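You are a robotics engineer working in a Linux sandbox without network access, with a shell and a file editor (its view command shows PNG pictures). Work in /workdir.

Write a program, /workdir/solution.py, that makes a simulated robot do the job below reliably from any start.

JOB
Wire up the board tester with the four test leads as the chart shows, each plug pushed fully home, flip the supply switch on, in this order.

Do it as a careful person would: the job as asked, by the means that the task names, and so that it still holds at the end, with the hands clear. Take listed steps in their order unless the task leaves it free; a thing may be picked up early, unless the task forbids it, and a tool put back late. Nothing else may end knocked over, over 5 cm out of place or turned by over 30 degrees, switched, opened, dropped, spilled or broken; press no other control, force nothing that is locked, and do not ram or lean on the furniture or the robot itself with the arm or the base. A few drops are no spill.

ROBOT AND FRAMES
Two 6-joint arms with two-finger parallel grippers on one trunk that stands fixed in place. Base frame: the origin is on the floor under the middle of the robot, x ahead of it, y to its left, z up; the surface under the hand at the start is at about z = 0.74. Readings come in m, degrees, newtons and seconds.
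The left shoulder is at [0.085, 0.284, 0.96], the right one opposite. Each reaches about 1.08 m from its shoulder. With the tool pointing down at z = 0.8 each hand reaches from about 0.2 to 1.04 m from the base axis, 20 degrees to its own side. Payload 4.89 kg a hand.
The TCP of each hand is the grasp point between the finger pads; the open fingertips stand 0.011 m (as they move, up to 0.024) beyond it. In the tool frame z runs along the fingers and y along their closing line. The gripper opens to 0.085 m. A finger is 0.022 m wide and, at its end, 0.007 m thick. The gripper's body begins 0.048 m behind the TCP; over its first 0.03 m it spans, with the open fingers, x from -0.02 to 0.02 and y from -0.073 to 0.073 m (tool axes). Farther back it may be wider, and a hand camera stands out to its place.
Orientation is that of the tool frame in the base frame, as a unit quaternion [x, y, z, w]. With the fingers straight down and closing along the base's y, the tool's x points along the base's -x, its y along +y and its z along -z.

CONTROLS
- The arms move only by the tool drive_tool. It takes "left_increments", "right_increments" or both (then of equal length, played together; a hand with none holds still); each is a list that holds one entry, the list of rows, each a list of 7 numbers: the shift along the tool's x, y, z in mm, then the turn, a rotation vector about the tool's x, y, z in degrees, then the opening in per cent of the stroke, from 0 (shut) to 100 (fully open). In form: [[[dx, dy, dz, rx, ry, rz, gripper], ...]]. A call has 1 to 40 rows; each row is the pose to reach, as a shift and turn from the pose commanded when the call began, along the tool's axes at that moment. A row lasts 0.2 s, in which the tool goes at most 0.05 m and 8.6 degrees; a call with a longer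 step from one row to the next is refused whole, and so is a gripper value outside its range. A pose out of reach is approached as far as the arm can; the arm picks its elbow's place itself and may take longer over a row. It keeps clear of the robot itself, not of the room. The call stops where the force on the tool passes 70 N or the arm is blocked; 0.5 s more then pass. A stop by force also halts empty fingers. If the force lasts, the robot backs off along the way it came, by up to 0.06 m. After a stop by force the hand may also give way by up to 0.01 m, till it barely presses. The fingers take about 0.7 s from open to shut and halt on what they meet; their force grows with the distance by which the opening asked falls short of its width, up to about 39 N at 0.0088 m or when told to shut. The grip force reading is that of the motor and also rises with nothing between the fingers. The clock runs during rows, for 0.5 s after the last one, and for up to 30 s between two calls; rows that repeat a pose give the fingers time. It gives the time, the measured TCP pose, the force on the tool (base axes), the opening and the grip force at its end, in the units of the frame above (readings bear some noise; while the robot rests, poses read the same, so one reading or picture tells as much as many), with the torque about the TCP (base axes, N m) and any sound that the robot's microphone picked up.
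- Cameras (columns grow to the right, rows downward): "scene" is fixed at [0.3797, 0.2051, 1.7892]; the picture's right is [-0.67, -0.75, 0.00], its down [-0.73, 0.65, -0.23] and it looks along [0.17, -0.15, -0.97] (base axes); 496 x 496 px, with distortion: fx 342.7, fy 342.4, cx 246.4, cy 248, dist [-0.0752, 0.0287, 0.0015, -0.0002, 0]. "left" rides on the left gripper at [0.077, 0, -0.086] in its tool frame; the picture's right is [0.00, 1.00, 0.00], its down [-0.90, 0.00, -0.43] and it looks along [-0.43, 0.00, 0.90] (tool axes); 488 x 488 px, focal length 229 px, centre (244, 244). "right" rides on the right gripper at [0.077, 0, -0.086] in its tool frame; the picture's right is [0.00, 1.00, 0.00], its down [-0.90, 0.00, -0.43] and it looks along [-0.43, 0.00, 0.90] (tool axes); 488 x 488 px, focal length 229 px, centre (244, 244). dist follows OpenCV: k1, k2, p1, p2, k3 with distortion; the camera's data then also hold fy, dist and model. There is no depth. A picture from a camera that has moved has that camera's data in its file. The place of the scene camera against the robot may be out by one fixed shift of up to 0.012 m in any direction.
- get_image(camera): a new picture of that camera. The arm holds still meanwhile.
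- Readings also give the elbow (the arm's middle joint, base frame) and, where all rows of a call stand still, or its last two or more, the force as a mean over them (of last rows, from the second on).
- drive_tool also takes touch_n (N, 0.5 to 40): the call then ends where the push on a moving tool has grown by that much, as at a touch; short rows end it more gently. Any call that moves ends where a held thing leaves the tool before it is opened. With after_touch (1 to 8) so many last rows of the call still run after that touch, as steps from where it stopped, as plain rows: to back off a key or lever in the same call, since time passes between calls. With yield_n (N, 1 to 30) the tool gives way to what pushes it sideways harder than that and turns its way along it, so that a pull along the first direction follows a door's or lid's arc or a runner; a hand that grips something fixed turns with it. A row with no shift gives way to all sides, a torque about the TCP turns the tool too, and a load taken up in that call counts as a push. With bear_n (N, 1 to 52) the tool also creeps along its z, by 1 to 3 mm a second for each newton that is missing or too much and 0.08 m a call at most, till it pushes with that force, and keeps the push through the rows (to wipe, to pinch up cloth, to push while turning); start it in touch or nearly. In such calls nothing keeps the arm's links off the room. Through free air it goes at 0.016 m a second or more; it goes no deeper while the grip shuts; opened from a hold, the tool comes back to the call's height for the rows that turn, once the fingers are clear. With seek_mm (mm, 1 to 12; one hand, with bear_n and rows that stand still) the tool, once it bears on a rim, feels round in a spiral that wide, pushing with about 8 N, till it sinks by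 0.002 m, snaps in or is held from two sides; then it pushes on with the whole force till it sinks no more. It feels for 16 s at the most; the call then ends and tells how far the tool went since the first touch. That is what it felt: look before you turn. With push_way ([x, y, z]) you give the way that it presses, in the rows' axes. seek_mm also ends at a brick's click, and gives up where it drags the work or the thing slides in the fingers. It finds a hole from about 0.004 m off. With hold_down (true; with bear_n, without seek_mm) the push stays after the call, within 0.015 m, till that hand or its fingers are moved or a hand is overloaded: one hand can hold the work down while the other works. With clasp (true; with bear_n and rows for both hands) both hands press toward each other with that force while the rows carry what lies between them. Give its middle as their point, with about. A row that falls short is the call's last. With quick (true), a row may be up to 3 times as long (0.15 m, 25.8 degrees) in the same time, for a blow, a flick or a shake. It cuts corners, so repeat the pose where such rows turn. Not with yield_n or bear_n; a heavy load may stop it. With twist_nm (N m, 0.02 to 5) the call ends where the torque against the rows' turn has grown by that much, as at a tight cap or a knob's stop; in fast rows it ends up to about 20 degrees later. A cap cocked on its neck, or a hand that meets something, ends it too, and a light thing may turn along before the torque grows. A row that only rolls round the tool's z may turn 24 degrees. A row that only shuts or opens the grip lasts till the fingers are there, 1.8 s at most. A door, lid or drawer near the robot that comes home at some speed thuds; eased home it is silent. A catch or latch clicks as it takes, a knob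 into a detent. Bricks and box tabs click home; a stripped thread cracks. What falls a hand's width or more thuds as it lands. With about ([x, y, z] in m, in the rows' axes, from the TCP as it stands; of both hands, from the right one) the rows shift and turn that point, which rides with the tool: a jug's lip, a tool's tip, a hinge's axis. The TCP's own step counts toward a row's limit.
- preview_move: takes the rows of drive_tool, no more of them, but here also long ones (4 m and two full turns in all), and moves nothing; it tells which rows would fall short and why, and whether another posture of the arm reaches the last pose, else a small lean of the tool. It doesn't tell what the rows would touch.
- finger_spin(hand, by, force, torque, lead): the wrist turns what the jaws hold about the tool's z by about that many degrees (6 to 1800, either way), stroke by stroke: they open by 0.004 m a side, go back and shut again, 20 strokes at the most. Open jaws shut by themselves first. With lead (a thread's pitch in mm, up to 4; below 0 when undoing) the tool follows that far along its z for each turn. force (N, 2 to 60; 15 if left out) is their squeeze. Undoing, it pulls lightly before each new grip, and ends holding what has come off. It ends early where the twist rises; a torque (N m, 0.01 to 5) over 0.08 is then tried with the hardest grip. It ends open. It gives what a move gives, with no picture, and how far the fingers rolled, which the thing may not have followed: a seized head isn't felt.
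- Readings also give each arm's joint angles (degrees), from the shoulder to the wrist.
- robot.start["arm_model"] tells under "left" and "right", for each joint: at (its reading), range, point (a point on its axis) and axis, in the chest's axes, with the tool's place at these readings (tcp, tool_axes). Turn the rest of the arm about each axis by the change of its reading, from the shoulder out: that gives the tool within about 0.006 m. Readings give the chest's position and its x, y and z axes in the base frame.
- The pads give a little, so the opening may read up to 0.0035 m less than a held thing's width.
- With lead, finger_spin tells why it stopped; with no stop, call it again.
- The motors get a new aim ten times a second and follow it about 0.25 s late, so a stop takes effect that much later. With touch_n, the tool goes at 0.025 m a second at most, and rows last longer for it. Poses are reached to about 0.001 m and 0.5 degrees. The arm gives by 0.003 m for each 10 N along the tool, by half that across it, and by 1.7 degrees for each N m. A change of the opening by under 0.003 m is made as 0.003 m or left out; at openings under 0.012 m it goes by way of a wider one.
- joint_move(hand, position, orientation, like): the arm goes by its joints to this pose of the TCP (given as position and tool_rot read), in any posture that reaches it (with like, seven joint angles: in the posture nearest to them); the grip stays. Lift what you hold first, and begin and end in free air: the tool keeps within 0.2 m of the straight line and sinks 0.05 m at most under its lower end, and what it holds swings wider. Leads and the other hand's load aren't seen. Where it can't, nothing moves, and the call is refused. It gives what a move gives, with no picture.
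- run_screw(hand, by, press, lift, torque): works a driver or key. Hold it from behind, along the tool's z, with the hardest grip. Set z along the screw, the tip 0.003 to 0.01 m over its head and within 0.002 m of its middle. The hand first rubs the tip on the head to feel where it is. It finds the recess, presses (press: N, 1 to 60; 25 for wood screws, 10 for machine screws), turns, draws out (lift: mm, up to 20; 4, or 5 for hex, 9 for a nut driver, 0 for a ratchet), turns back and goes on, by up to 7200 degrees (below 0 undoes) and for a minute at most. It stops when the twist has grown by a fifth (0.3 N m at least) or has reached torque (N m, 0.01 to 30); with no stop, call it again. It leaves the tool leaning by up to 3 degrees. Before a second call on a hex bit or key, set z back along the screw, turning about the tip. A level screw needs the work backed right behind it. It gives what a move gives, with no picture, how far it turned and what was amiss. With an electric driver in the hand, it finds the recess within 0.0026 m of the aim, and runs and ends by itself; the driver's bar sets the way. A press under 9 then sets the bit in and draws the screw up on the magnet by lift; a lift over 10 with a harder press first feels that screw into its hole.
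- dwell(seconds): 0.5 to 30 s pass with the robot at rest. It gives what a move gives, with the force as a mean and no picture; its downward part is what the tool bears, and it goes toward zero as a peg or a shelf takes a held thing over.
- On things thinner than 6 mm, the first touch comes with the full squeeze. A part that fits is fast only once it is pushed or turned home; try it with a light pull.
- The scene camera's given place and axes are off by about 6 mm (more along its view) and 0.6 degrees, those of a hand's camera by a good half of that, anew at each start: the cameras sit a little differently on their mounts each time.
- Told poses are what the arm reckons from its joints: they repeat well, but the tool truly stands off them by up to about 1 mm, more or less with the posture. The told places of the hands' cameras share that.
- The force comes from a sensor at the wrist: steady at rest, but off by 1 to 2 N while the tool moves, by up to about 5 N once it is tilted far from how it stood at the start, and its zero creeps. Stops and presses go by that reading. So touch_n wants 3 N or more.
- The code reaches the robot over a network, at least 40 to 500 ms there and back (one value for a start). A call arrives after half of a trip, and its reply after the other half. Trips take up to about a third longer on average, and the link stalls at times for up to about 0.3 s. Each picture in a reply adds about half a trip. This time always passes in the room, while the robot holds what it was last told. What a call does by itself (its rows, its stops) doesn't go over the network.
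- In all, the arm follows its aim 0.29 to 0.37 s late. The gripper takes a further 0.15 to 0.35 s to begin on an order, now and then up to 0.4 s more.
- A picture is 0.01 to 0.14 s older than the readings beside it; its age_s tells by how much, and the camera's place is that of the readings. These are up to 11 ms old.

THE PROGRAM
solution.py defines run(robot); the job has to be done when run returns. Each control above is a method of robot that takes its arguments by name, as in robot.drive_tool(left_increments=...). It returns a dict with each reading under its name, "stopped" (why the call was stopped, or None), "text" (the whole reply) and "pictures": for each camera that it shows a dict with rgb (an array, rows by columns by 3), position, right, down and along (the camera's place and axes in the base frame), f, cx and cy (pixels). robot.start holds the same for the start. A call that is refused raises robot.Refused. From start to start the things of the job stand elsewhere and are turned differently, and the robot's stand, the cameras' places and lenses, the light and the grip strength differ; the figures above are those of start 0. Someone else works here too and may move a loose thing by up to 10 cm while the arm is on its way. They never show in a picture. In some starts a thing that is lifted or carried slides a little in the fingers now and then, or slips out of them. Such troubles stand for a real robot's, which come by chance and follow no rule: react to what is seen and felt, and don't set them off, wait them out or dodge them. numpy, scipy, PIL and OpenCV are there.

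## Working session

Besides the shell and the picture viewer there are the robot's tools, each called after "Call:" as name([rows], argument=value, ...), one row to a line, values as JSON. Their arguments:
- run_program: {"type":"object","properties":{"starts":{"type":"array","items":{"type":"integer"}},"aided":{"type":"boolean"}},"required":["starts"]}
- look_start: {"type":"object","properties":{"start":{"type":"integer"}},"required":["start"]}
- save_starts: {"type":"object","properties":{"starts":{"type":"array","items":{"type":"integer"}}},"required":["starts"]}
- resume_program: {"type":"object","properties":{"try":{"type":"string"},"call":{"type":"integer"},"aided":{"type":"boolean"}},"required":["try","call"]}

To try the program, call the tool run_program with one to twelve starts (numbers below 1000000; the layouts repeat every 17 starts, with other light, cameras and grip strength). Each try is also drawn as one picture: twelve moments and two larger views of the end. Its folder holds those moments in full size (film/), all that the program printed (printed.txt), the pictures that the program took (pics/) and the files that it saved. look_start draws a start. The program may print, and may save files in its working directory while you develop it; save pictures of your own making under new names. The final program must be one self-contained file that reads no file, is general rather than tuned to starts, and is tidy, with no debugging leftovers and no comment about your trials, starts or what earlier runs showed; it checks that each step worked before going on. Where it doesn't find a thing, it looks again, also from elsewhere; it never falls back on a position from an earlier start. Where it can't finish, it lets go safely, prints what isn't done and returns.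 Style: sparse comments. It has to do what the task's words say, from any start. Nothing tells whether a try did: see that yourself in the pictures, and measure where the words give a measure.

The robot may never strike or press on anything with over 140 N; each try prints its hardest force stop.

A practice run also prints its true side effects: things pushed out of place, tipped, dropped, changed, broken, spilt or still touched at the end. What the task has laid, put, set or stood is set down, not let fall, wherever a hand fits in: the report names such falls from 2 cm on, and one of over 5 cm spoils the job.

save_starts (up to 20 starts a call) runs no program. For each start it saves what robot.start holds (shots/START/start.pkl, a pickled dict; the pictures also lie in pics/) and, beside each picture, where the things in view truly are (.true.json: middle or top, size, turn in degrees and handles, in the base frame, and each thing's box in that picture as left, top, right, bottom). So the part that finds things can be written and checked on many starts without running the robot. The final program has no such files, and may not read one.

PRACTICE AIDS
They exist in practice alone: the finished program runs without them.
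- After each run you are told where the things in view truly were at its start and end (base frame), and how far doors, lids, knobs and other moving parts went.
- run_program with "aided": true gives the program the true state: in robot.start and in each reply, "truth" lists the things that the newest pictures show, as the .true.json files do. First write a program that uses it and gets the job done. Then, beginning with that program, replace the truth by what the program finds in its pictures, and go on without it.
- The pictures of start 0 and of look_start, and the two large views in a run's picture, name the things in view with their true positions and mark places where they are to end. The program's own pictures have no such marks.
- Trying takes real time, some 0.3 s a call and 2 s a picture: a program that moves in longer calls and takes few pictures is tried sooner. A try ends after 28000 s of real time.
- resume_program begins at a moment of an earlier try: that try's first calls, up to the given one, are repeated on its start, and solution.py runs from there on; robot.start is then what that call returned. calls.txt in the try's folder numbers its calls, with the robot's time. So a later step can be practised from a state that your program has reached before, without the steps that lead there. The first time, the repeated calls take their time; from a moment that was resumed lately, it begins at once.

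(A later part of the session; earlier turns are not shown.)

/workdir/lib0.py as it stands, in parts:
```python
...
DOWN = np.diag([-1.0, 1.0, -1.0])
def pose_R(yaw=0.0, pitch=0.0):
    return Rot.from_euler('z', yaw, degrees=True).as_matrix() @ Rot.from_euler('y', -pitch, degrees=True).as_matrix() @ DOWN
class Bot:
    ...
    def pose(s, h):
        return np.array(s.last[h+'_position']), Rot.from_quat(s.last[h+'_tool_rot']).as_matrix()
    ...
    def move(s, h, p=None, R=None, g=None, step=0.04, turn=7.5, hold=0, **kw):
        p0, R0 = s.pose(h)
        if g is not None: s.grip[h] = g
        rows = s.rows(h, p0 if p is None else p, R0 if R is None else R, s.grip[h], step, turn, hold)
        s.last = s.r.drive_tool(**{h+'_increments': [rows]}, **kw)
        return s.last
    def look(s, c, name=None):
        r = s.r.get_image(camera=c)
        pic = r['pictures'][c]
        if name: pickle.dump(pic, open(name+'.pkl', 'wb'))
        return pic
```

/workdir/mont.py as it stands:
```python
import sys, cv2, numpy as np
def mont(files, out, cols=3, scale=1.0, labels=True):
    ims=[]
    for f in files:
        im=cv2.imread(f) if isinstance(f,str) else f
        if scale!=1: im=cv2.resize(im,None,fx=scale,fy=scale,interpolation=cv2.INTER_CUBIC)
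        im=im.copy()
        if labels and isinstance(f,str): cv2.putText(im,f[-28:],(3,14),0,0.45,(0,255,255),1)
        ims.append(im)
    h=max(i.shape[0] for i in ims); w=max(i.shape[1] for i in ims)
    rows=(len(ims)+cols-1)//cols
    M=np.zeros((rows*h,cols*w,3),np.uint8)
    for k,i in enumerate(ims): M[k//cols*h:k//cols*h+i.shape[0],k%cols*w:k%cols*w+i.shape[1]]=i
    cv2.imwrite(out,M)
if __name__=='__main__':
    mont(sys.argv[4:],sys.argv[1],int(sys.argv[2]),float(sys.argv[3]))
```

View /workdir/v/a.png

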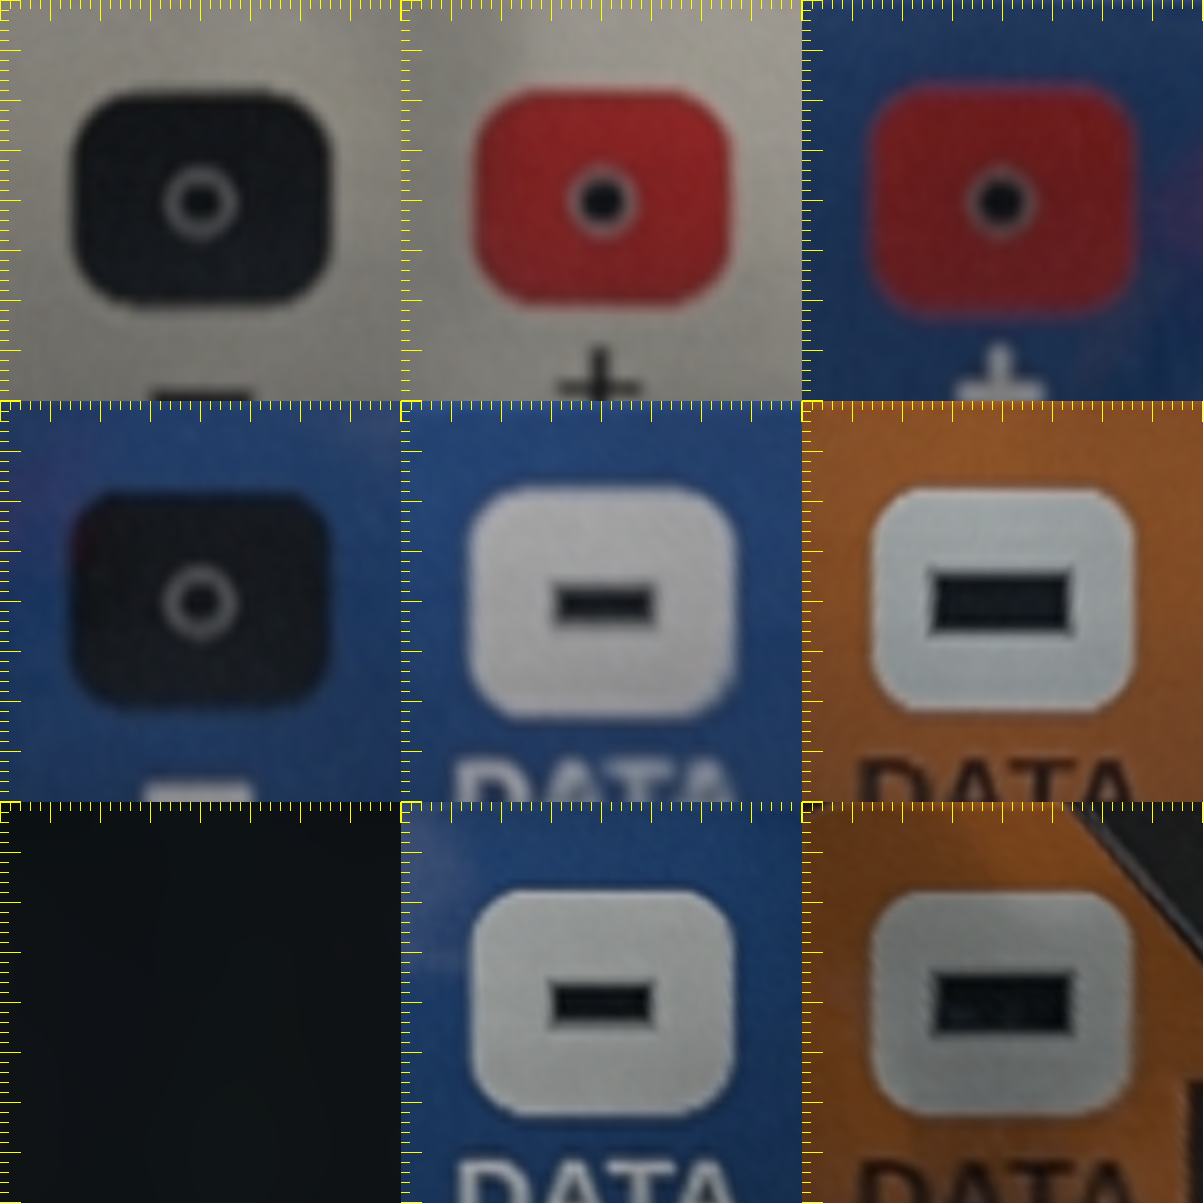

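```bash
cd /workdir; cat lib0.py > solution.py; cat >> solution.py <<'E'
def st(b,h,tag):
    r=b.last; print(tag, r['time_s'], np.round(np.array(r[h+'_position'])*1000,1), np.round(Rot.from_matrix(b.pose(h)[1]@DOWN.T).as_rotvec(degrees=True),1), r[h+'_ft_force'], r[h+'_torque'], r[h+'_grip_width'], r[h+'_finger_force'], r['stopped'], [l for l in r['text'].split('\n') if not l.startswith(('left','right','chest','time'))])
def run(robot):
    b = Bot(robot); h='left'
    b.move('right', [0.45,-0.40,1.05])
    for g in (100,35,12):
        b.move(h,[0.55,0.2,0.775],g=g,hold=3); b.look(h)
        b.move(h,[0.55,0.2,0.745],touch_n=4); st(b,h,'touch %d'%g)
        b.move(h,[0.55,0.2,0.775])
    a=np.radians(36.3); ax=np.array([np.cos(a),np.sin(a),0])
    c=np.array([0.621,0.171,0.765])-0.006*ax
    b.move(h,c+[0,0,0.03],pose_R(36.3),g=35); b.look(h)
    b.move(h,c,pose_R(36.3),step=0.01); b.look(h); st(b,h,'down')
    b.move(h,c,pose_R(36.3),g=0,hold=4); b.look(h); st(b,h,'shut')
    b.move(h,c+[0,0,0.04],pose_R(36.3)); st(b,h,'up')
    S=np.array([0.7165,0.2324,0.7742]); P=S+[-0.035,0,0.0195]
    b.move(h,P-[0.03,0,0],pose_R(0)); b.look(h); st(b,h,'pre')
    b.move(h,P-[0.004,0,0],pose_R(0)); b.look(h); st(b,h,'pre')
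    for dy,dz in [(5,0),(3,0),(2,0),(1,0),(-1,0),(-2,0),(-3,0),(0,3),(0,2),(0,1),(0,-1),(0,-2),(0,-3),(0,0)]:
        Q=P+[0,dy/1000,dz/1000]
        b.move(h,Q-[0.004,0,0],pose_R(0))
        b.move(h,Q+[0.008,0,0],pose_R(0),step=0.001,touch_n=4); st(b,h,'probe %d %d'%(dy,dz))
        b.move(h,Q-[0.004,0,0],pose_R(0))
    for k in range(0,24,2):
        b.move(h,P+[k/1000,0,0],pose_R(0),hold=1); st(b,h,'push %d'%k)
        if b.last[h+'_ft_force'][0]<-45: break
    b.look(h)
    b.move(h,g=35,hold=4); st(b,h,'open'); b.look(h)
    b.move(h,b.pose(h)[0]+[0,0,0.05]); b.look(h)
    print([t for t in b.last['truth'] if 'red' in t['name']])
E
```

```text
(no output)
```

Call:
run_program(starts=[0], aided=true)

```text
start 0: the program ran to its end; ended at 117 s after 83 calls; force stops 0; side effects: none; picture: runs/003_start0/film.png
truly, at the start (base frame, m): black test lead middle [0.48, 0.367, 0.742]; black test plug middle [0.616, 0.357, 0.745], turned -116.0 degrees; black test plug middle [0.573, 0.267, 0.745], turned -116.0 degrees; red test lead middle [0.549, 0.055, 0.743]; red test plug middle [0.621, 0.171, 0.745], turned -54.0 degrees; red test plug middle [0.681, 0.091, 0.745], turned -53.0 degrees; white test lead middle [0.516, 0.02, 0.743]; white test plug middle [0.65, 0.011, 0.745], turned -113.0 degrees; white test plug middle [0.605, -0.078, 0.744], turned -116.0 degrees; yellow test lead middle [0.385, -0.225, 0.737]; yellow test plug middle [0.513, -0.186, 0.745], turned -95.0 degrees; yellow test plug middle [0.503, -0.286, 0.745], turned -95.0 degrees; supply switch middle [0.786, 0.297, 0.817], slid to 0.0 (shut 0.0, open 0.014)
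truly, at the end (base frame, m): black test lead middle [0.48, 0.367, 0.742]; black test plug middle [0.616, 0.357, 0.745], turned -116.0 degrees; black test plug middle [0.573, 0.267, 0.745], turned -116.0 degrees; red test lead middle [0.583, 0.124, 0.749]; red test plug middle [0.703, 0.232, 0.774], turned -90.0 degrees; red test plug middle [0.682, 0.09, 0.745], turned -47.0 degrees; white test lead middle [0.517, 0.021, 0.743]; white test plug middle [0.649, 0.012, 0.745], turned -116.0 degrees; white test plug middle [0.605, -0.078, 0.744], turned -116.0 degrees; yellow test lead middle [0.385, -0.225, 0.737]; yellow test plug middle [0.513, -0.186, 0.745], turned -95.0 degrees; yellow test plug middle [0.503, -0.286, 0.745], turned -95.0 degrees; wiring chart middle [0.951, -0.01, 0.873], turned -82.0 degrees; reject tray middle [0.656, 0.65, 0.751], turned -90.0 degrees
truly, parts that move: supply switch slides from 0 (shut) to 14 (open) mm: 0 at the start, 0 to 0 on the way, 0 at the end
 in row 9 (left hand): the force on the tool changed by as much as was asked; the commanded pose now lies on the row's line, as far along as the tool got"]
probe 0 0 95.2 [684.8 232.  792.3] [ 0.3 -0.1 -0.3] [0.5, -0.7, -1.0] [-0.09, -0.03, -0.05] 0.0109 39.0 stopped in row 10 (left hand): the force on the tool changed by as much as was asked; the commanded pose now lies on the row's line, as far along as the tool got ["stopped in row 10 (left hand): the force on the tool changed by as much as was asked; the commanded pose now lies on the row's line, as far along as the tool got"]
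push 0 97.5 [681.4 231.9 793.2] [ 0.1  0.3 -0.1] [-0.2, 0.0, 0.1] [0.0, -0.01, 0.0] 0.0109 38.4 None []
push 2 98.8 [682.6 232.3 793.3] [ 0.1  0.1 -0.1] [-3.8, 0.1, -1.5] [-0.01, 0.05, -0.01] 0.0109 39.2 None []
push 4 100.1 [686.1 232.  792.7] [ 0.   0.2 -0.2] [-2.9, -1.6, -3.8] [-0.02, 0.11, -0.08] 0.0109 39.1 None []
push 6 101.4 [686.6 231.8 792.8] [-0.1  0.2  0.1] [-3.5, -2.7, -6.5] [-0.05, 0.25, -0.12] 0.0109 38.7 None []
push 8 102.8 [688.9 232.1 792.6] [ 0.1  0.  -0.2] [-4.5, -4.6, -9.0] [-0.05, 0.3, -0.14] 0.0109 38.4 None []
push 10 104.0 [690.5 231.9 792.7] [-0.2  0.5 -0.1] [-6.2, -6.6, -9.8] [-0.11, 0.4, -0.22] 0.0109 38.9 None []
push 12 105.3 [692.3 232.1 792.8] [ 0.   0.2 -0.1] [-8.8, -6.5, -11.9] [-0.16, 0.54, -0.23] 0.0112 38.8 None []
push 14 106.7 [695.3 231.9 793. ] [0.1 0.1 0.3] [-9.0, -7.5, -13.1] [-0.18, 0.59, -0.24] 0.0112 38.5 None []
push 16 108.0 [697.1 232.3 793.2] [-0.2  0.3  0. ] [-10.1, -8.6, -13.1] [-0.1, 0.6, -0.23] 0.0112 38.3 None ['heard: snap']
push 18 109.2 [697.2 232.2 793.6] [ 0.1  0.3 -0.1] [-16.8, -10.5, -12.6] [-0.16, 0.71, -0.25] 0.0112 39.1 None []
push 20 110.5 [697.5 232.1 793.9] [-0.1  0.3  0. ] [-30.1, -9.2, -8.2] [-0.19, 0.94, -0.17] 0.0112 38.7 None []
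push 22 111.8 [699.5 232.  794.5] [-0.1  0.2  0.1] [-41.7, -9.3, -5.7] [-0.22, 0.83, -0.13] 0.0109 38.7 None []
open 114.6 [704.9 237.8 796. ] [ 0.9 -0.5  0. ] [-26.6, 5.9, -4.3] [0.24, 0.76, -0.28] 0.0292 0.0 None []
[{'name': 'red test lead', 'centre': [0.583, 0.124, 0.749], 'corners': [[0.676, 0.232, 0.774], [0.569, 0.186, 0.75], [0.531, 0.065, 0.745], [0.643, 0.055, 0.743]], 'top_z': 0.774}, {'name': 'red test plug', 'centre': [0.703, 0.232, 0.774], 'size': [0.011, 0.011, 0.058], 'yaw': -90.0, 'tilt': 90, 'foot_top_z': [0.768, 0.78]}, {'name': 'red test plug', 'centre': [0.682, 0.09, 0.745], 'size': [0.011, 0.011, 0.058], 'yaw': -47.0, 'tilt': 90, 'foot_top_z': [0.74, 0.751]}]
```

```bash
cd /workdir; cat runs/003*/printed.txt; python3 mont.py v/a.png 3 1 $(ls runs/003*/pics/*left.png | tail -n +2)
```

```text
touch 100 8.5 [549.8 200.1 750.9] [0. 0. 0.] [0.8, -0.2, 1.5] [0.0, 0.07, 0.0] 0.0852 0.1 stopped in row 1 (left hand): the force on the tool changed by as much as was asked; the commanded pose now lies on the row's line, as far along as the tool got ["stopped in row 1 (left hand): the force on the tool changed by as much as was asked; the commanded pose now lies on the row's line, as far along as the tool got"]
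touch 35 13.9 [550.2 199.8 763.5] [0. 0. 0.] [0.1, -0.3, 1.3] [0.02, -0.04, 0.0] 0.0296 0.1 stopped in row 1 (left hand): the force on the tool changed by as much as was asked; the commanded pose now lies on the row's line, as far along as the tool got ["stopped in row 1 (left hand): the force on the tool changed by as much as was asked; the commanded pose now lies on the row's line, as far along as the tool got"]
touch 12 19.0 [549.7 200.  764.3] [0. 0. 0.] [0.2, -0.1, 1.9] [-0.01, 0.0, 0.01] 0.0095 0.0 stopped in row 1 (left hand): the force on the tool changed by as much as was asked; the commanded pose now lies on the row's line, as far along as the tool got ["stopped in row 1 (left hand): the force on the tool changed by as much as was asked; the commanded pose now lies on the row's line, as far along as the tool got"]
down 24.1 [616.1 167.3 765.7] [ 0.2  0.2 36.4] [-0.1, -0.3, 0.4] [0.04, -0.04, 0.01] 0.0296 0.0 None []
shut 26.3 [616.  167.8 764.8] [-0.2  0.  36.4] [-0.1, -0.2, 1.2] [0.02, 0.01, 0.01] 0.0109 39.3 None []
up 27.9 [615.8 167.7 804.5] [ 0.1  0.2 35.9] [0.4, -0.2, -0.1] [0.02, 0.04, -0.04] 0.0109 38.9 None []
pre 29.8 [651.9 232.  794.5] [ 0.5 -0.3  0.5] [0.0, -0.5, 0.0] [0.05, -0.02, 0.0] 0.0112 38.4 None []
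pre 31.2 [676.9 232.3 793.5] [-0.2  0.3 -0.3] [0.3, -0.1, -0.2] [-0.01, 0.01, 0.0] 0.0112 39.0 None []
probe 5 0 34.7 [681.2 237.4 793.3] [ 0.2 -0.1  0.2] [-1.1, -0.6, 0.2] [0.05, -0.05, -0.01] 0.0109 38.9 stopped in row 7 (left hand): the force on the tool changed by as much as was asked; the commanded pose now lies on the row's line, as far along as the tool got ["stopped in row 7 (left hand): the force on the tool changed by as much as was asked; the commanded pose now lies on the row's line, as far along as the tool got"]
probe 3 0 39.0 [681.  235.2 793.1] [0.  0.1 0.1] [-0.7, 0.3, 0.2] [-0.09, 0.04, -0.01] 0.0109 39.2 stopped in row 7 (left hand): the force on the tool changed by as much as was asked; the commanded pose now lies on the row's line, as far along as the tool got ["stopped in row 7 (left hand): the force on the tool changed by as much as was asked; the commanded pose now lies on the row's line, as far along as the tool got"]
probe 2 0 43.6 [681.7 233.9 793.4] [ 0.   0.3 -0.2] [-0.2, -0.8, -0.1] [0.02, 0.04, -0.02] 0.0109 39.0 stopped in row 8 (left hand): the force on the tool changed by as much as was asked; the commanded pose now lies on the row's line, as far along as the tool got ["stopped in row 8 (left hand): the force on the tool changed by as much as was asked; the commanded pose now lies on the row's line, as far along as the tool got"]
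probe 1 0 48.4 [683.7 232.2 793.1] [-0.5  0.   0.1] [-0.1, -2.6, 0.0] [-0.08, -0.08, -0.09] 0.0109 38.5 stopped in row 9 (left hand): the force on the tool changed by as much as was asked; the commanded pose now lies on the row's line, as far along as the tool got ["stopped in row 9 (left hand): the force on the tool changed by as much as was asked; the commanded pose now lies on the row's line, as far along as the tool got"]
probe -1 0 53.0 [682.7 231.1 793.3] [0.2 0.1 0.1] [-0.6, 0.7, 0.0] [0.0, -0.03, 0.03] 0.0109 39.0 stopped in row 8 (left hand): the force on the tool changed by as much as was asked; the commanded pose now lies on the row's line, as far along as the tool got ["stopped in row 8 (left hand): the force on the tool changed by as much as was asked; the commanded pose now lies on the row's line, as far along as the tool got"]
probe -2 0 57.6 [682.4 230.9 793.4] [0.2 0.1 0.2] [0.0, 0.2, 0.6] [0.02, 0.01, -0.01] 0.0109 39.1 stopped in row 8 (left hand): the force on the tool changed by as much as was asked; the commanded pose now lies on the row's line, as far along as the tool got ["stopped in row 8 (left hand): the force on the tool changed by as much as was asked; the commanded pose now lies on the row's line, as far along as the tool got"]
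probe -3 0 62.1 [681.6 229.7 793.5] [0.2 0.1 0.2] [-0.2, 0.2, -0.1] [0.05, 0.02, 0.0] 0.0109 39.2 stopped in row 8 (left hand): the force on the tool changed by as much as was asked; the commanded pose now lies on the row's line, as far along as the tool got ["stopped in row 8 (left hand): the force on the tool changed by as much as was asked; the commanded pose now lies on the row's line, as far along as the tool got"]
probe 0 3 66.5 [681.4 232.5 795.5] [0.2 0.2 0.2] [-0.9, -0.3, -0.3] [0.02, -0.03, -0.01] 0.0109 38.7 stopped in row 7 (left hand): the force on the tool changed by as much as was asked; the commanded pose now lies on the row's line, as far along as the tool got ["stopped in row 7 (left hand): the force on the tool changed by as much as was asked; the commanded pose now lies on the row's line, as far along as the tool got"]
probe 0 2 71.0 [681.2 232.5 795.5] [-0.1  0.   0.2] [-0.5, -0.5, 0.2] [0.04, 0.03, 0.0] 0.0109 38.5 stopped in row 8 (left hand): the force on the tool changed by as much as was asked; the commanded pose now lies on the row's line, as far along as the tool got ["stopped in row 8 (left hand): the force on the tool changed by as much as was asked; the commanded pose now lies on the row's line, as far along as the tool got"]
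probe 0 1 75.6 [682.7 232.3 793.3] [-0.1  0.   0.2] [-0.2, 0.1, 0.1] [-0.06, 0.03, -0.02] 0.0109 38.3 stopped in row 9 (left hand): the force on the tool changed by as much as was asked; the commanded pose now lies on the row's line, as far along as the tool got ["stopped in row 9 (left hand): the force on the tool changed by as much as was asked; the commanded pose now lies on the row's line, as far along as the tool got"]
probe 0 -1 81.0 [687.6 232.  792.2] [ 0.1 -0.2 -0.2] [1.1, -0.2, -0.9] [-0.05, -0.01, -0.02] 0.0109 38.6 stopped in row 13 (left hand): the force on the tool changed by as much as was asked; the commanded pose now lies on the row's line, as far along as the tool got ["stopped in row 13 (left hand): the force on the tool changed by as much as was asked; the commanded pose now lies on the row's line, as far along as the tool got"]
probe 0 -2 85.5 [682.4 232.3 791.4] [-0.3  0.  -0.1] [-0.6, 0.3, 1.0] [-0.06, -0.08, -0.03] 0.0109 39.3 stopped in row 8 (left hand): the force on the tool changed by as much as was asked; the commanded pose now lies on the row's line, as far along as the tool got ["stopped in row 8 (left hand): the force on the tool changed by as much as was asked; the commanded pose now lies on the row's line, as far along as the tool got"]
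probe 0 -3 90.2 [682.4 232.3 791.2] [ 0.3  0.2 -0.1] [0.0, -0.5, 0.5] [0.07, 0.01, 0.01] 0.0109 38.2 stopped in row 9 (left hand): the force on the tool changed by as much as was asked; the commanded pose now lies on the row's line, as far along as the tool got ["stopped in row 9 (left hand): the force on the tool changed by as much as was asked; the commanded pose now lies on the row's line, as far along as the tool got"]
probe 0 0 95.2 [684.8 232.  792.3] [ 0.3 -0.1 -0.3] [0.5, -0.7, -1.0] [-0.09, -0.03, -0.05] 0.0109 39.0 stopped in row 10 (left hand): the force on the tool changed by as much as was asked; the commanded pose now lies on the row's line, as far along as the tool got ["stopped in row 10 (left hand): the force on the tool changed by as much as was asked; the commanded pose now lies on the row's line, as far along as the tool got"]
push 0 97.5 [681.4 231.9 793.2] [ 0.1  0.3 -0.1] [-0.2, 0.0, 0.1] [0.0, -0.01, 0.0] 0.0109 38.4 None []
push 2 98.8 [682.6 232.3 793.3] [ 0.1  0.1 -0.1] [-3.8, 0.1, -1.5] [-0.01, 0.05, -0.01] 0.0109 39.2 None []
push 4 100.1 [686.1 232.  792.7] [ 0.   0.2 -0.2] [-2.9, -1.6, -3.8] [-0.02, 0.11, -0.08] 0.0109 39.1 None []
push 6 101.4 [686.6 231.8 792.8] [-0.1  0.2  0.1] [-3.5, -2.7, -6.5] [-0.05, 0.25, -0.12] 0.0109 38.7 None []
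push 8 102.8 [688.9 232.1 792.6] [ 0.1  0.  -0.2] [-4.5, -4.6, -9.0] [-0.05, 0.3, -0.14] 0.0109 38.4 None []
push 10 104.0 [690.5 231.9 792.7] [-0.2  0.5 -0.1] [-6.2, -6.6, -9.8] [-0.11, 0.4, -0.22] 0.0109 38.9 None []
push 12 105.3 [692.3 232.1 792.8] [ 0.   0.2 -0.1] [-8.8, -6.5, -11.9] [-0.16, 0.54, -0.23] 0.0112 38.8 None []
push 14 106.7 [695.3 231.9 793. ] [0.1 0.1 0.3] [-9.0, -7.5, -13.1] [-0.18, 0.59, -0.24] 0.0112 38.5 None []
push 16 108.0 [697.1 232.3 793.2] [-0.2  0.3  0. ] [-10.1, -8.6, -13.1] [-0.1, 0.6, -0.23] 0.0112 38.3 None ['heard: snap']
push 18 109.2 [697.2 232.2 793.6] [ 0.1  0.3 -0.1] [-16.8, -10.5, -12.6] [-0.16, 0.71, -0.25] 0.0112 39.1 None []
push 20 110.5 [697.5 232.1 793.9] [-0.1  0.3  0. ] [-30.1, -9.2, -8.2] [-0.19, 0.94, -0.17] 0.0112 38.7 None []
push 22 111.8 [699.5 232.  794.5] [-0.1  0.2  0.1] [-41.7, -9.3, -5.7] [-0.22, 0.83, -0.13] 0.0109 38.7 None []
open 114.6 [704.9 237.8 796. ] [ 0.9 -0.5  0. ] [-26.6, 5.9, -4.3] [0.24, 0.76, -0.28] 0.0292 0.0 None []
[{'name': 'red test lead', 'centre': [0.583, 0.124, 0.749], 'corners': [[0.676, 0.232, 0.774], [0.569, 0.186, 0.75], [0.531, 0.065, 0.745], [0.643, 0.055, 0.743]], 'top_z': 0.774}, {'name': 'red test plug', 'centre': [0.703, 0.232, 0.774], 'size': [0.011, 0.011, 0.058], 'yaw': -90.0, 'tilt': 90, 'foot_top_z': [0.768, 0.78]}, {'name': 'red test plug', 'centre': [0.682, 0.09, 0.745], 'size': [0.011, 0.011, 0.058], 'yaw': -47.0, 'tilt': 90, 'foot_top_z': [0.74, 0.751]}]
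```

View /workdir/v/a.png

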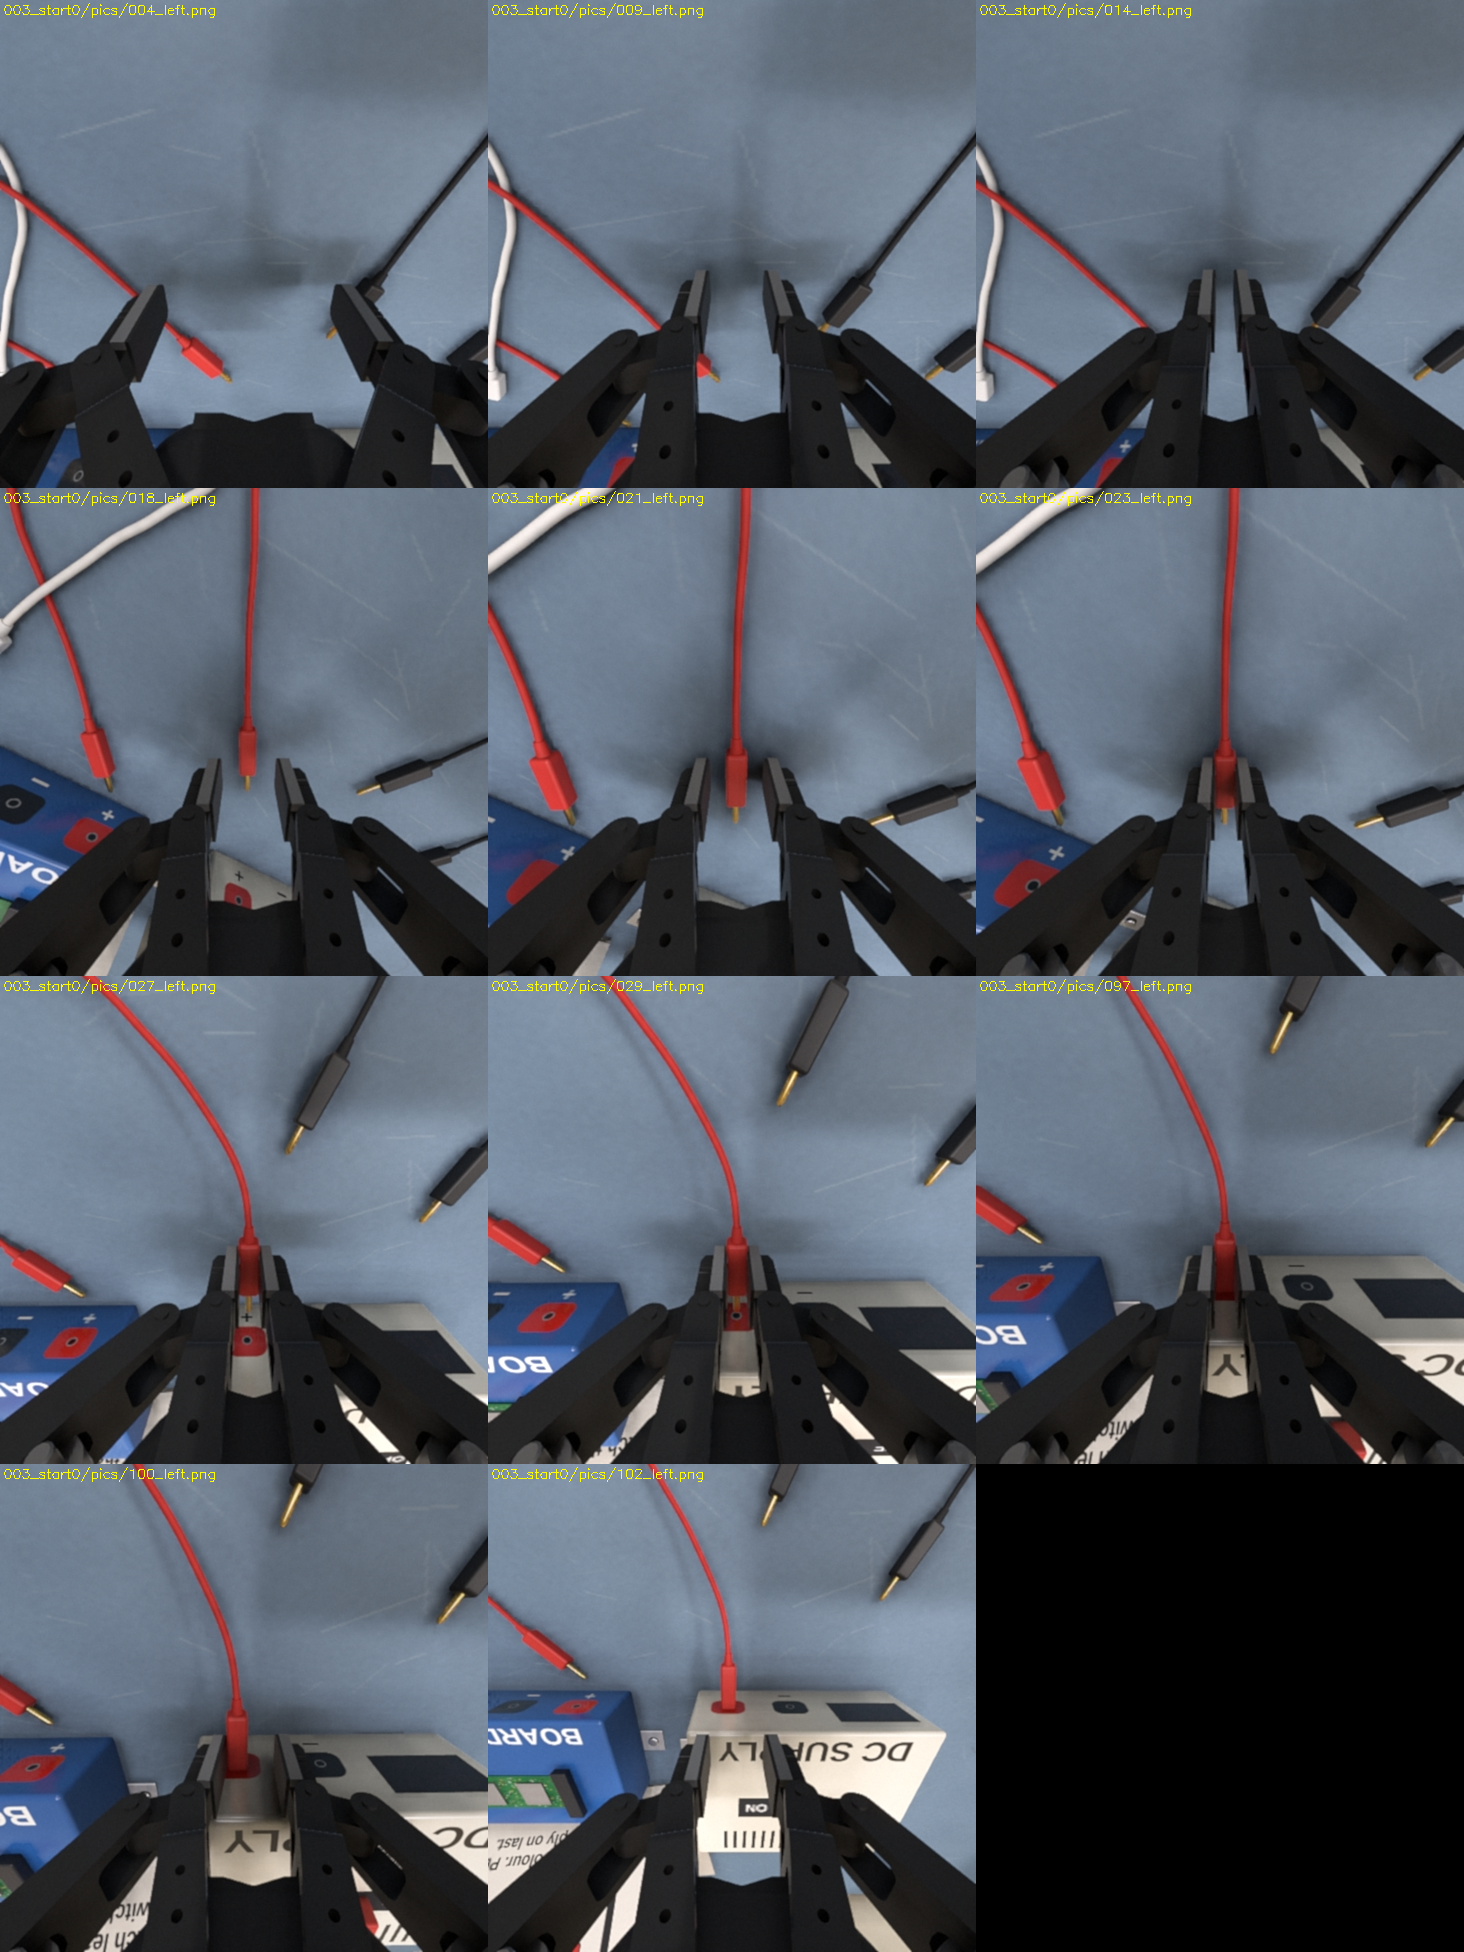

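```bash
cd /workdir; cat > lib0.py <<'E'
import numpy as np, cv2, pickle
from scipy.spatial.transform import Rotation as Rot
DOWN = np.diag([-1.0, 1.0, -1.0])
def pose_R(yaw=0.0, pitch=0.0, roll=0.0):
    return Rot.from_euler('ZXY', [yaw, roll, -pitch], degrees=True).as_matrix() @ DOWN
class Bot:
    def __init__(s, robot):
        s.r = robot; s.last = robot.start; s.grip = {'left': 100.0, 'right': 100.0}
        s.cmd={h:s.pose(h) for h in s.grip}
    def pose(s, h):
        return np.array(s.last[h+'_position']), Rot.from_quat(s.last[h+'_tool_rot']).as_matrix()
    def sync(s,h):
        p,R=s.pose(h); f=R.T@np.array(s.last[h+'_ft_force']); t=np.array(s.last[h+'_torque'])
        s.cmd[h]=(p-R@(f*[0.00015,0.00015,0.0003]), Rot.from_rotvec(-t*1.7,degrees=True).as_matrix()@R)
    def move(s, h, p=None, R=None, g=None, step=0.04, turn=7.5, hold=0, **kw):
        p0, R0 = s.cmd[h]
        p=p0 if p is None else np.array(p,float); R=R0 if R is None else R
        if g is not None: s.grip[h] = g
        d = R0.T @ (p-p0); rv = Rot.from_matrix(R0.T @ R).as_rotvec(degrees=True)
        n = max(1, int(np.ceil(max(np.linalg.norm(d)/step, np.linalg.norm(rv)/turn))))
        rows = [[*(d*1000*k/n), *(rv*k/n), s.grip[h]] for k in range(1, n+1)]
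        rows=[[float(x) for x in r] for r in rows + rows[-1:]*hold]
        s.last = s.r.drive_tool(**{h+'_increments': [rows]}, **kw)
        s.cmd[h]=(p,R)
        if s.last['stopped'] or 'bear_n' in kw or 'yield_n' in kw: s.sync(h)
        elif np.linalg.norm(s.last[h+'_ft_force'])<2.5 and np.linalg.norm(s.pose(h)[0]-p)>0.0013: s.sync(h)
        return s.last
    def look(s, c, name=None):
        r = s.r.get_image(camera=c)
        return r['pictures'][c]
def st(b,h,tag,full=False):
    r=b.last; print(tag, r['time_s'], np.round(np.array(r[h+'_position'])*1000,1), np.round(Rot.from_matrix(b.pose(h)[1]@DOWN.T).as_rotvec(degrees=True),1), r[h+'_ft_force'], r[h+'_grip_width'], [l[:300 if full else 25] for l in r['text'].split('\n') if not l.startswith(('left_','right_','chest','time','left j','right j'))])
E
cat lib0.py > solution.py; cat >> solution.py <<'E'
def trial(b,h,c,yaw,back,tip,zax,S,offs):
    a=np.radians(yaw); ax=np.array([np.cos(a),np.sin(a),0])
    c=np.array([*c,0.765])-back*ax
    b.move(h,c+[0,0,0.06],pose_R(yaw),g=38)
    b.move(h,c,pose_R(yaw),step=0.01); b.look(h)
    b.move(h,g=0,hold=4); b.look(h); st(b,h,'shut')
    b.move(h,c+[0,0,0.04])
    P=np.array(S)+[-tip,0,0.765-zax]
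    b.move(h,P-[0.03,0,0],pose_R(0)); b.look(h)
    for i,(dy,dz,yw,pt,rl) in enumerate(offs):
        R=pose_R(yw,pt,rl); t=DOWN.T@[tip,0,zax-0.765]
        Q=np.array(S)+[0,dy/1000,dz/1000]-R@t
        b.move(h,Q-[0.003,0,0],R); b.look(h)
        b.move(h,hold=1,bear_n=35,seek_mm=5,push_way=[-1,0,0]); st(b,h,'seek %s'%((dy,dz,yw,pt,rl),),True)
        if i<len(offs)-1:
            p,R=b.pose(h); b.move(h,p-[0.03,0,0],step=0.003); st(b,h,'   out')
    b.move(h,b.pose(h)[0]); b.move(h,g=38,hold=4); b.move(h,b.pose(h)[0]+[0,0,0.06]); b.look(h)
def run(robot):
    b = Bot(robot)
    b.move('left', [0.45,0.45,1.05])
    trial(b,'right',(0.605,-0.078),-26,0.003,0.0275,0.7445,[0.7164,-0.1366,0.774],[(0,0,0,0,0),(2,0,0,0,0),(0,2,0,0,0),(-2,-2,0,0,0),(0,0,0,0,5),(0,0,4,0,0),(0,0,0,4,0)])
    trial(b,'right',(0.650,0.011),-24,0.002,0.023,0.744,[0.7164,-0.0075,0.774],[(0,0,0,0,0),(2,0,0,0,0),(0,2,0,0,0),(-2,-2,0,0,0),(0,0,0,0,5),(0,0,4,0,0),(0,0,0,4,0)])
    print([t for t in b.last['truth'] if 'white test p' in t['name']])
E
```

```text
(no output)
```

Call:
run_program(starts=[0], aided=true)

```text
start 0: the program ran to its end; ended at 209 s after 79 calls; force stops 0; side effects: none; picture: runs/004_start0/film.png
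truly, at the start (base frame, m): black test lead middle [0.48, 0.367, 0.742]; black test plug middle [0.616, 0.357, 0.745], turned -116.0 degrees; black test plug middle [0.573, 0.267, 0.745], turned -116.0 degrees; red test lead middle [0.549, 0.055, 0.743]; red test plug middle [0.621, 0.171, 0.745], turned -54.0 degrees; red test plug middle [0.681, 0.091, 0.745], turned -53.0 degrees; white test lead middle [0.516, 0.02, 0.743]; white test plug middle [0.65, 0.011, 0.745], turned -113.0 degrees; white test plug middle [0.605, -0.078, 0.744], turned -116.0 degrees; yellow test lead middle [0.385, -0.225, 0.737]; yellow test plug middle [0.513, -0.186, 0.745], turned -95.0 degrees; yellow test plug middle [0.503, -0.286, 0.745], turned -95.0 degrees; supply switch middle [0.786, 0.297, 0.817], slid to 0.0 (shut 0.0, open 0.014)
truly, at the end (base frame, m): black test lead middle [0.48, 0.367, 0.742]; black test plug middle [0.616, 0.357, 0.745], turned -116.0 degrees; black test plug middle [0.573, 0.267, 0.745], turned -116.0 degrees; red test lead middle [0.555, 0.048, 0.743]; red test plug middle [0.621, 0.171, 0.745], turned -54.0 degrees; red test plug middle [0.681, 0.091, 0.745], turned -53.0 degrees; white test lead middle [0.58, -0.073, 0.755]; white test plug middle [0.701, -0.008, 0.774], turned -90.0 degrees; white test plug middle [0.7, -0.137, 0.774], turned -90.0 degrees; yellow test lead middle [0.385, -0.225, 0.737]; yellow test plug middle [0.513, -0.186, 0.745], turned -95.0 degrees; yellow test plug middle [0.503, -0.286, 0.745], turned -95.0 degrees; supply switch middle [0.786, 0.297, 0.817], slid to 0.0 (shut 0.0, open 0.014); wiring chart middle [0.951, -0.01, 0.873], turned -82.0 degrees; reject tray middle [0.656, 0.65, 0.751], turned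 -90.0 degrees
truly, parts that move: supply switch slides from 0 (shut) to 14 (open) mm: 0 at the start, 0 to 0 on the way, 0 at the end
 [-3.3, 0.1, 2.3] 0.0128 ['the right tool went since the first touch: [0.0111, -0.0022, 0.0024]', 'heard: snap', 'stopped in row 2 (right hand): it sank and bears again, or is held from two sides; the commanded pose is now the measured one']
   out 142.2 [673.8  -8.  796.2] [0.1 9.8 0. ] [0.2, 0.2, -0.2] 0.0128 ['heard: pop']
seek (0, 2, 0, 0, 0) 151.9 [704.1  -7.4 795.8] [-1.   9.3  0. ] [-2.8, -1.1, 2.1] 0.0128 ['the right tool went since the first touch: [0.0102, 0.0, -0.0015]', 'heard: snap', 'stopped in row 2 (right hand): it sank and bears again, or is held from two sides; the commanded pose is now the measured one']
   out 155.0 [673.9  -8.  795.6] [-1.   9.4  0.1] [0.3, 0.1, -0.7] 0.0128 ['heard: pop']
seek (-2, -2, 0, 0, 0) 162.9 [703.5  -8.  794.4] [-0.5  6.7 -0.2] [-2.3, -0.8, 1.9] 0.0128 ['the right tool went since the first touch: [0.0088, 0.002, 0.0013]', 'heard: snap', 'stopped in row 2 (right hand): it sank and bears again, or is held from two sides; the commanded pose is now the measured one']
   out 166.0 [673.8  -8.3 794.4] [-0.3  6.5 -0.1] [0.2, 0.2, -0.4] 0.0128 ['heard: pop']
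seek (0, 0, 0, 0, 5) 177.5 [704.7  -8.7 794.4] [2.2 8.9 0.1] [-2.4, 0.1, 0.2] 0.0128 ['the right tool went since the first touch: [0.0095, 0.0007, -0.0011]', 'heard: snap', 'stopped in row 2 (right hand): it sank and bears again, or is held from two sides; the commanded pose is now the measured one']
   out 180.6 [674.7  -8.9 793.7] [2.2 8.9 0.2] [0.7, 0.4, -0.3] 0.0128 ['heard: pop']
seek (0, 0, 4, 0, 0) 188.2 [703.9  -8.4 794.3] [-1.5  6.9  3.3] [-3.2, -0.5, 1.9] 0.0133 ['the right tool went since the first touch: [0.0086, 0.0006, -0.0005]', 'heard: snap', 'stopped in row 2 (right hand): it sank and bears again, or is held from two sides; the commanded pose is now the measured one']
   out 191.3 [674.2  -8.6 793.7] [-1.5  6.5  3.3] [0.1, 0.3, -0.3] 0.0128 ['heard: pop']
seek (0, 0, 0, 4, 0) 203.4 [704.2  -7.7 794.1] [-0.9  5.  -0.2] [-2.2, 0.9, 0.0] 0.0128 ['the right tool went since the first touch: [0.0098, -0.0002, 0.001]', 'heard: snap', 'stopped in row 2 (right hand): it sank and bears again, or is held from two sides; the commanded pose is now the measured one']
[{'name': 'white test plug', 'centre': [0.701, -0.008, 0.774], 'size': [0.013, 0.008, 0.042], 'yaw': -90.0, 'tilt': 89, 'foot_top_z': [0.77, 0.778]}, {'name': 'white test plug', 'centre': [0.7, -0.137, 0.774], 'size': [0.016, 0.009, 0.049], 'yaw': -90.0, 'tilt': 91, 'foot_top_z': [0.769, 0.779]}]
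```

```bash
cd /workdir; cat runs/004*/printed.txt
```

```text
shut 9.2 [602.5 -76.5 764.9] [  0.2   0.  -25.9] [0.2, -0.1, 0.6] 0.016 []
seek (0, 0, 0, 0, 0) 18.9 [ 699.5 -136.9  795.5] [-0.8  5.8 -0.1] [-2.3, 0.2, 2.2] 0.016 ['the right tool went since the first touch: [0.0085, 0.0, 0.001]', 'heard: snap', 'stopped in row 2 (right hand): it sank and bears again, or is held from two sides; the commanded pose is now the measured one']
   out 22.0 [ 669.7 -136.8  795.5] [-0.9  5.8 -0.1] [0.3, 0.0, -0.5] 0.016 ['heard: pop']
seek (2, 0, 0, 0, 0) 30.2 [ 699.5 -136.8  795. ] [-0.6  4.2 -0.1] [-4.1, -1.0, 1.9] 0.016 ['the right tool went since the first touch: [0.0108, -0.002, -0.0003]', 'heard: snap', 'stopped in row 2 (right hand): it sank and bears again, or is held from two sides; the commanded pose is now the measured one']
   out 33.3 [ 669.3 -137.3  794.6] [-0.6  4.2  0. ] [0.3, 0.4, -0.3] 0.016 ['heard: pop']
seek (0, 2, 0, 0, 0) 42.0 [ 699.9 -136.8  794.8] [-0.8  4.2 -0.2] [-3.8, -1.4, 1.6] 0.016 ['the right tool went since the first touch: [0.0108, -0.0001, -0.002]', 'heard: snap', 'stopped in row 2 (right hand): it sank and bears again, or is held from two sides; the commanded pose is now the measured one']
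   out 45.0 [ 670.1 -137.2  794.4] [-0.9  4.1 -0.2] [0.7, 0.2, 0.1] 0.016 ['heard: pop']
seek (-2, -2, 0, 0, 0) 51.8 [ 700.4 -137.1  794.3] [-0.2  5.   0.1] [-3.8, 0.8, 2.7] 0.016 ['the right tool went since the first touch: [0.0108, 0.0016, 0.0017]', 'heard: snap', 'stopped in row 2 (right hand): it sank and bears again, or is held from two sides; the commanded pose is now the measured one']
   out 54.9 [ 671.3 -136.9  794.3] [-0.3  5.   0. ] [0.4, 0.3, 0.0] 0.016 ['heard: pop']
seek (0, 0, 0, 0, 5) 64.4 [ 702.3 -137.9  795.7] [1.6 9.1 0. ] [-3.0, 0.0, 0.0] 0.016 ['the right tool went since the first touch: [0.0122, 0.0001, 0.0012]', 'heard: snap', 'stopped in row 2 (right hand): it sank and bears again, or is held from two sides; the commanded pose is now the measured one']
   out 67.5 [ 672.6 -137.6  794.8] [1.5 9.1 0. ] [0.3, 0.3, -0.5] 0.016 ['heard: pop']
seek (0, 0, 4, 0, 0) 77.4 [ 702.4 -137.5  795.9] [0.3 9.1 1.6] [-3.5, 0.5, 1.8] 0.016 ['the right tool went since the first touch: [0.0093, 0.0008, 0.0028]', 'heard: snap', 'stopped in row 2 (right hand): it sank and bears again, or is held from two sides; the commanded pose is now the measured one']
   out 80.5 [ 673.2 -137.5  795.3] [0.3 9.2 1.6] [0.0, 0.2, -0.2] 0.016 ['heard: pop']
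seek (0, 0, 0, 4, 0) 93.5 [ 701.9 -137.2  794.9] [ 0.5  5.4 -0.1] [-3.0, -0.1, 2.9] 0.016 ['the right tool went since the first touch: [0.0099, -0.0004, 0.0033]', 'heard: snap', 'stopped in row 2 (right hand): it sank and bears again, or is held from two sides; the commanded pose is now the measured one']
shut 105.3 [648.8  12.1 764.7] [ -0.3  -0.2 -23.8] [0.0, -0.1, 1.0] 0.0133 []
seek (0, 0, 0, 0, 0) 126.6 [698.5  -7.4 798.4] [-1.1  9.2 -1. ] [-1.6, -0.5, -0.2] 0.0128 ['the right tool went since the first touch: [0.0058, 0.0, 0.0032]', 'stopped in row 2 (right hand): it sank and bears again, or is held from two sides; the commanded pose is now the measured one']
   out 129.7 [669.3  -7.6 797.9] [-1.3  9.2 -1. ] [0.3, 0.4, -0.3] 0.0128 []
seek (2, 0, 0, 0, 0) 139.1 [703.4  -7.9 796.6] [0.1 9.6 0. ] [-3.3, 0.1, 2.3] 0.0128 ['the right tool went since the first touch: [0.0111, -0.0022, 0.0024]', 'heard: snap', 'stopped in row 2 (right hand): it sank and bears again, or is held from two sides; the commanded pose is now the measured one']
   out 142.2 [673.8  -8.  796.2] [0.1 9.8 0. ] [0.2, 0.2, -0.2] 0.0128 ['heard: pop']
seek (0, 2, 0, 0, 0) 151.9 [704.1  -7.4 795.8] [-1.   9.3  0. ] [-2.8, -1.1, 2.1] 0.0128 ['the right tool went since the first touch: [0.0102, 0.0, -0.0015]', 'heard: snap', 'stopped in row 2 (right hand): it sank and bears again, or is held from two sides; the commanded pose is now the measured one']
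   out 155.0 [673.9  -8.  795.6] [-1.   9.4  0.1] [0.3, 0.1, -0.7] 0.0128 ['heard: pop']
seek (-2, -2, 0, 0, 0) 162.9 [703.5  -8.  794.4] [-0.5  6.7 -0.2] [-2.3, -0.8, 1.9] 0.0128 ['the right tool went since the first touch: [0.0088, 0.002, 0.0013]', 'heard: snap', 'stopped in row 2 (right hand): it sank and bears again, or is held from two sides; the commanded pose is now the measured one']
   out 166.0 [673.8  -8.3 794.4] [-0.3  6.5 -0.1] [0.2, 0.2, -0.4] 0.0128 ['heard: pop']
seek (0, 0, 0, 0, 5) 177.5 [704.7  -8.7 794.4] [2.2 8.9 0.1] [-2.4, 0.1, 0.2] 0.0128 ['the right tool went since the first touch: [0.0095, 0.0007, -0.0011]', 'heard: snap', 'stopped in row 2 (right hand): it sank and bears again, or is held from two sides; the commanded pose is now the measured one']
   out 180.6 [674.7  -8.9 793.7] [2.2 8.9 0.2] [0.7, 0.4, -0.3] 0.0128 ['heard: pop']
seek (0, 0, 4, 0, 0) 188.2 [703.9  -8.4 794.3] [-1.5  6.9  3.3] [-3.2, -0.5, 1.9] 0.0133 ['the right tool went since the first touch: [0.0086, 0.0006, -0.0005]', 'heard: snap', 'stopped in row 2 (right hand): it sank and bears again, or is held from two sides; the commanded pose is now the measured one']
   out 191.3 [674.2  -8.6 793.7] [-1.5  6.5  3.3] [0.1, 0.3, -0.3] 0.0128 ['heard: pop']
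seek (0, 0, 0, 4, 0) 203.4 [704.2  -7.7 794.1] [-0.9  5.  -0.2] [-2.2, 0.9, 0.0] 0.0128 ['the right tool went since the first touch: [0.0098, -0.0002, 0.001]', 'heard: snap', 'stopped in row 2 (right hand): it sank and bears again, or is held from two sides; the commanded pose is now the measured one']
[{'name': 'white test plug', 'centre': [0.701, -0.008, 0.774], 'size': [0.013, 0.008, 0.042], 'yaw': -90.0, 'tilt': 89, 'foot_top_z': [0.77, 0.778]}, {'name': 'white test plug', 'centre': [0.7, -0.137, 0.774], 'size': [0.016, 0.009, 0.049], 'yaw': -90.0, 'tilt': 91, 'foot_top_z': [0.769, 0.779]}]
```

```bash
cd /workdir; ls runs/004*/pics/*right.png | xargs -n1 basename | tr '\n' ' '; python3 - <<'E'
import cv2,glob,numpy as np
from mont import mont
F=sorted(glob.glob('runs/004*/pics/*right.png'))
G=sorted(glob.glob('runs/003*/pics/*left.png'))
ims=[]
for f in [F[2],F[3],F[4],F[13],F[14],F[15],G[6],G[7],G[8]]:
    im=cv2.imread(f)[235:385,205:285]
    im=(255*(im/255.)**0.7).astype(np.uint8)
    ims.append(cv2.resize(im,None,fx=3.6,fy=3.6,interpolation=cv2.INTER_CUBIC))
mont(ims,'v/a.png',5)
E
ls -la --time-style=full-iso runs/004*/ | head; stat -c %y solution.py
```

```text
000_right.png 005_right.png 007_right.png 011_right.png 013_right.png 018_right.png 023_right.png 028_right.png 033_right.png 038_right.png 043_right.png 049_right.png 053_right.png 055_right.png 059_right.png 061_right.png 066_right.png 071_right.png 076_right.png 081_right.png 086_right.png 091_right.png 097_right.png total 1128
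drwxr-xr-x 4 agent agent    4096 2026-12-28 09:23:19.141464123 +0000 .
drwxr-xr-x 5 agent agent    4096 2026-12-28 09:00:13.785405690 +0000 ..
-rw-r--r-- 1 agent agent    1661 1970-01-01 00:00:00.000000000 +0000 calls.txt
drwxr-xr-x 2 agent agent    4096 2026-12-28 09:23:19.117464121 +0000 film
-rw-r--r-- 1 agent agent 1121224 1970-01-01 00:00:00.000000000 +0000 film.png
drwxr-xr-x 2 agent agent    4096 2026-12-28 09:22:57.587115892 +0000 pics
-rw-r--r-- 1 agent agent    5743 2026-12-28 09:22:57.609463214 +0000 printed.txt
-rw-r--r-- 1 agent agent    3411 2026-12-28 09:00:13.790064589 +0000 solution.py
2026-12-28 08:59:41.065404310 +0000
```

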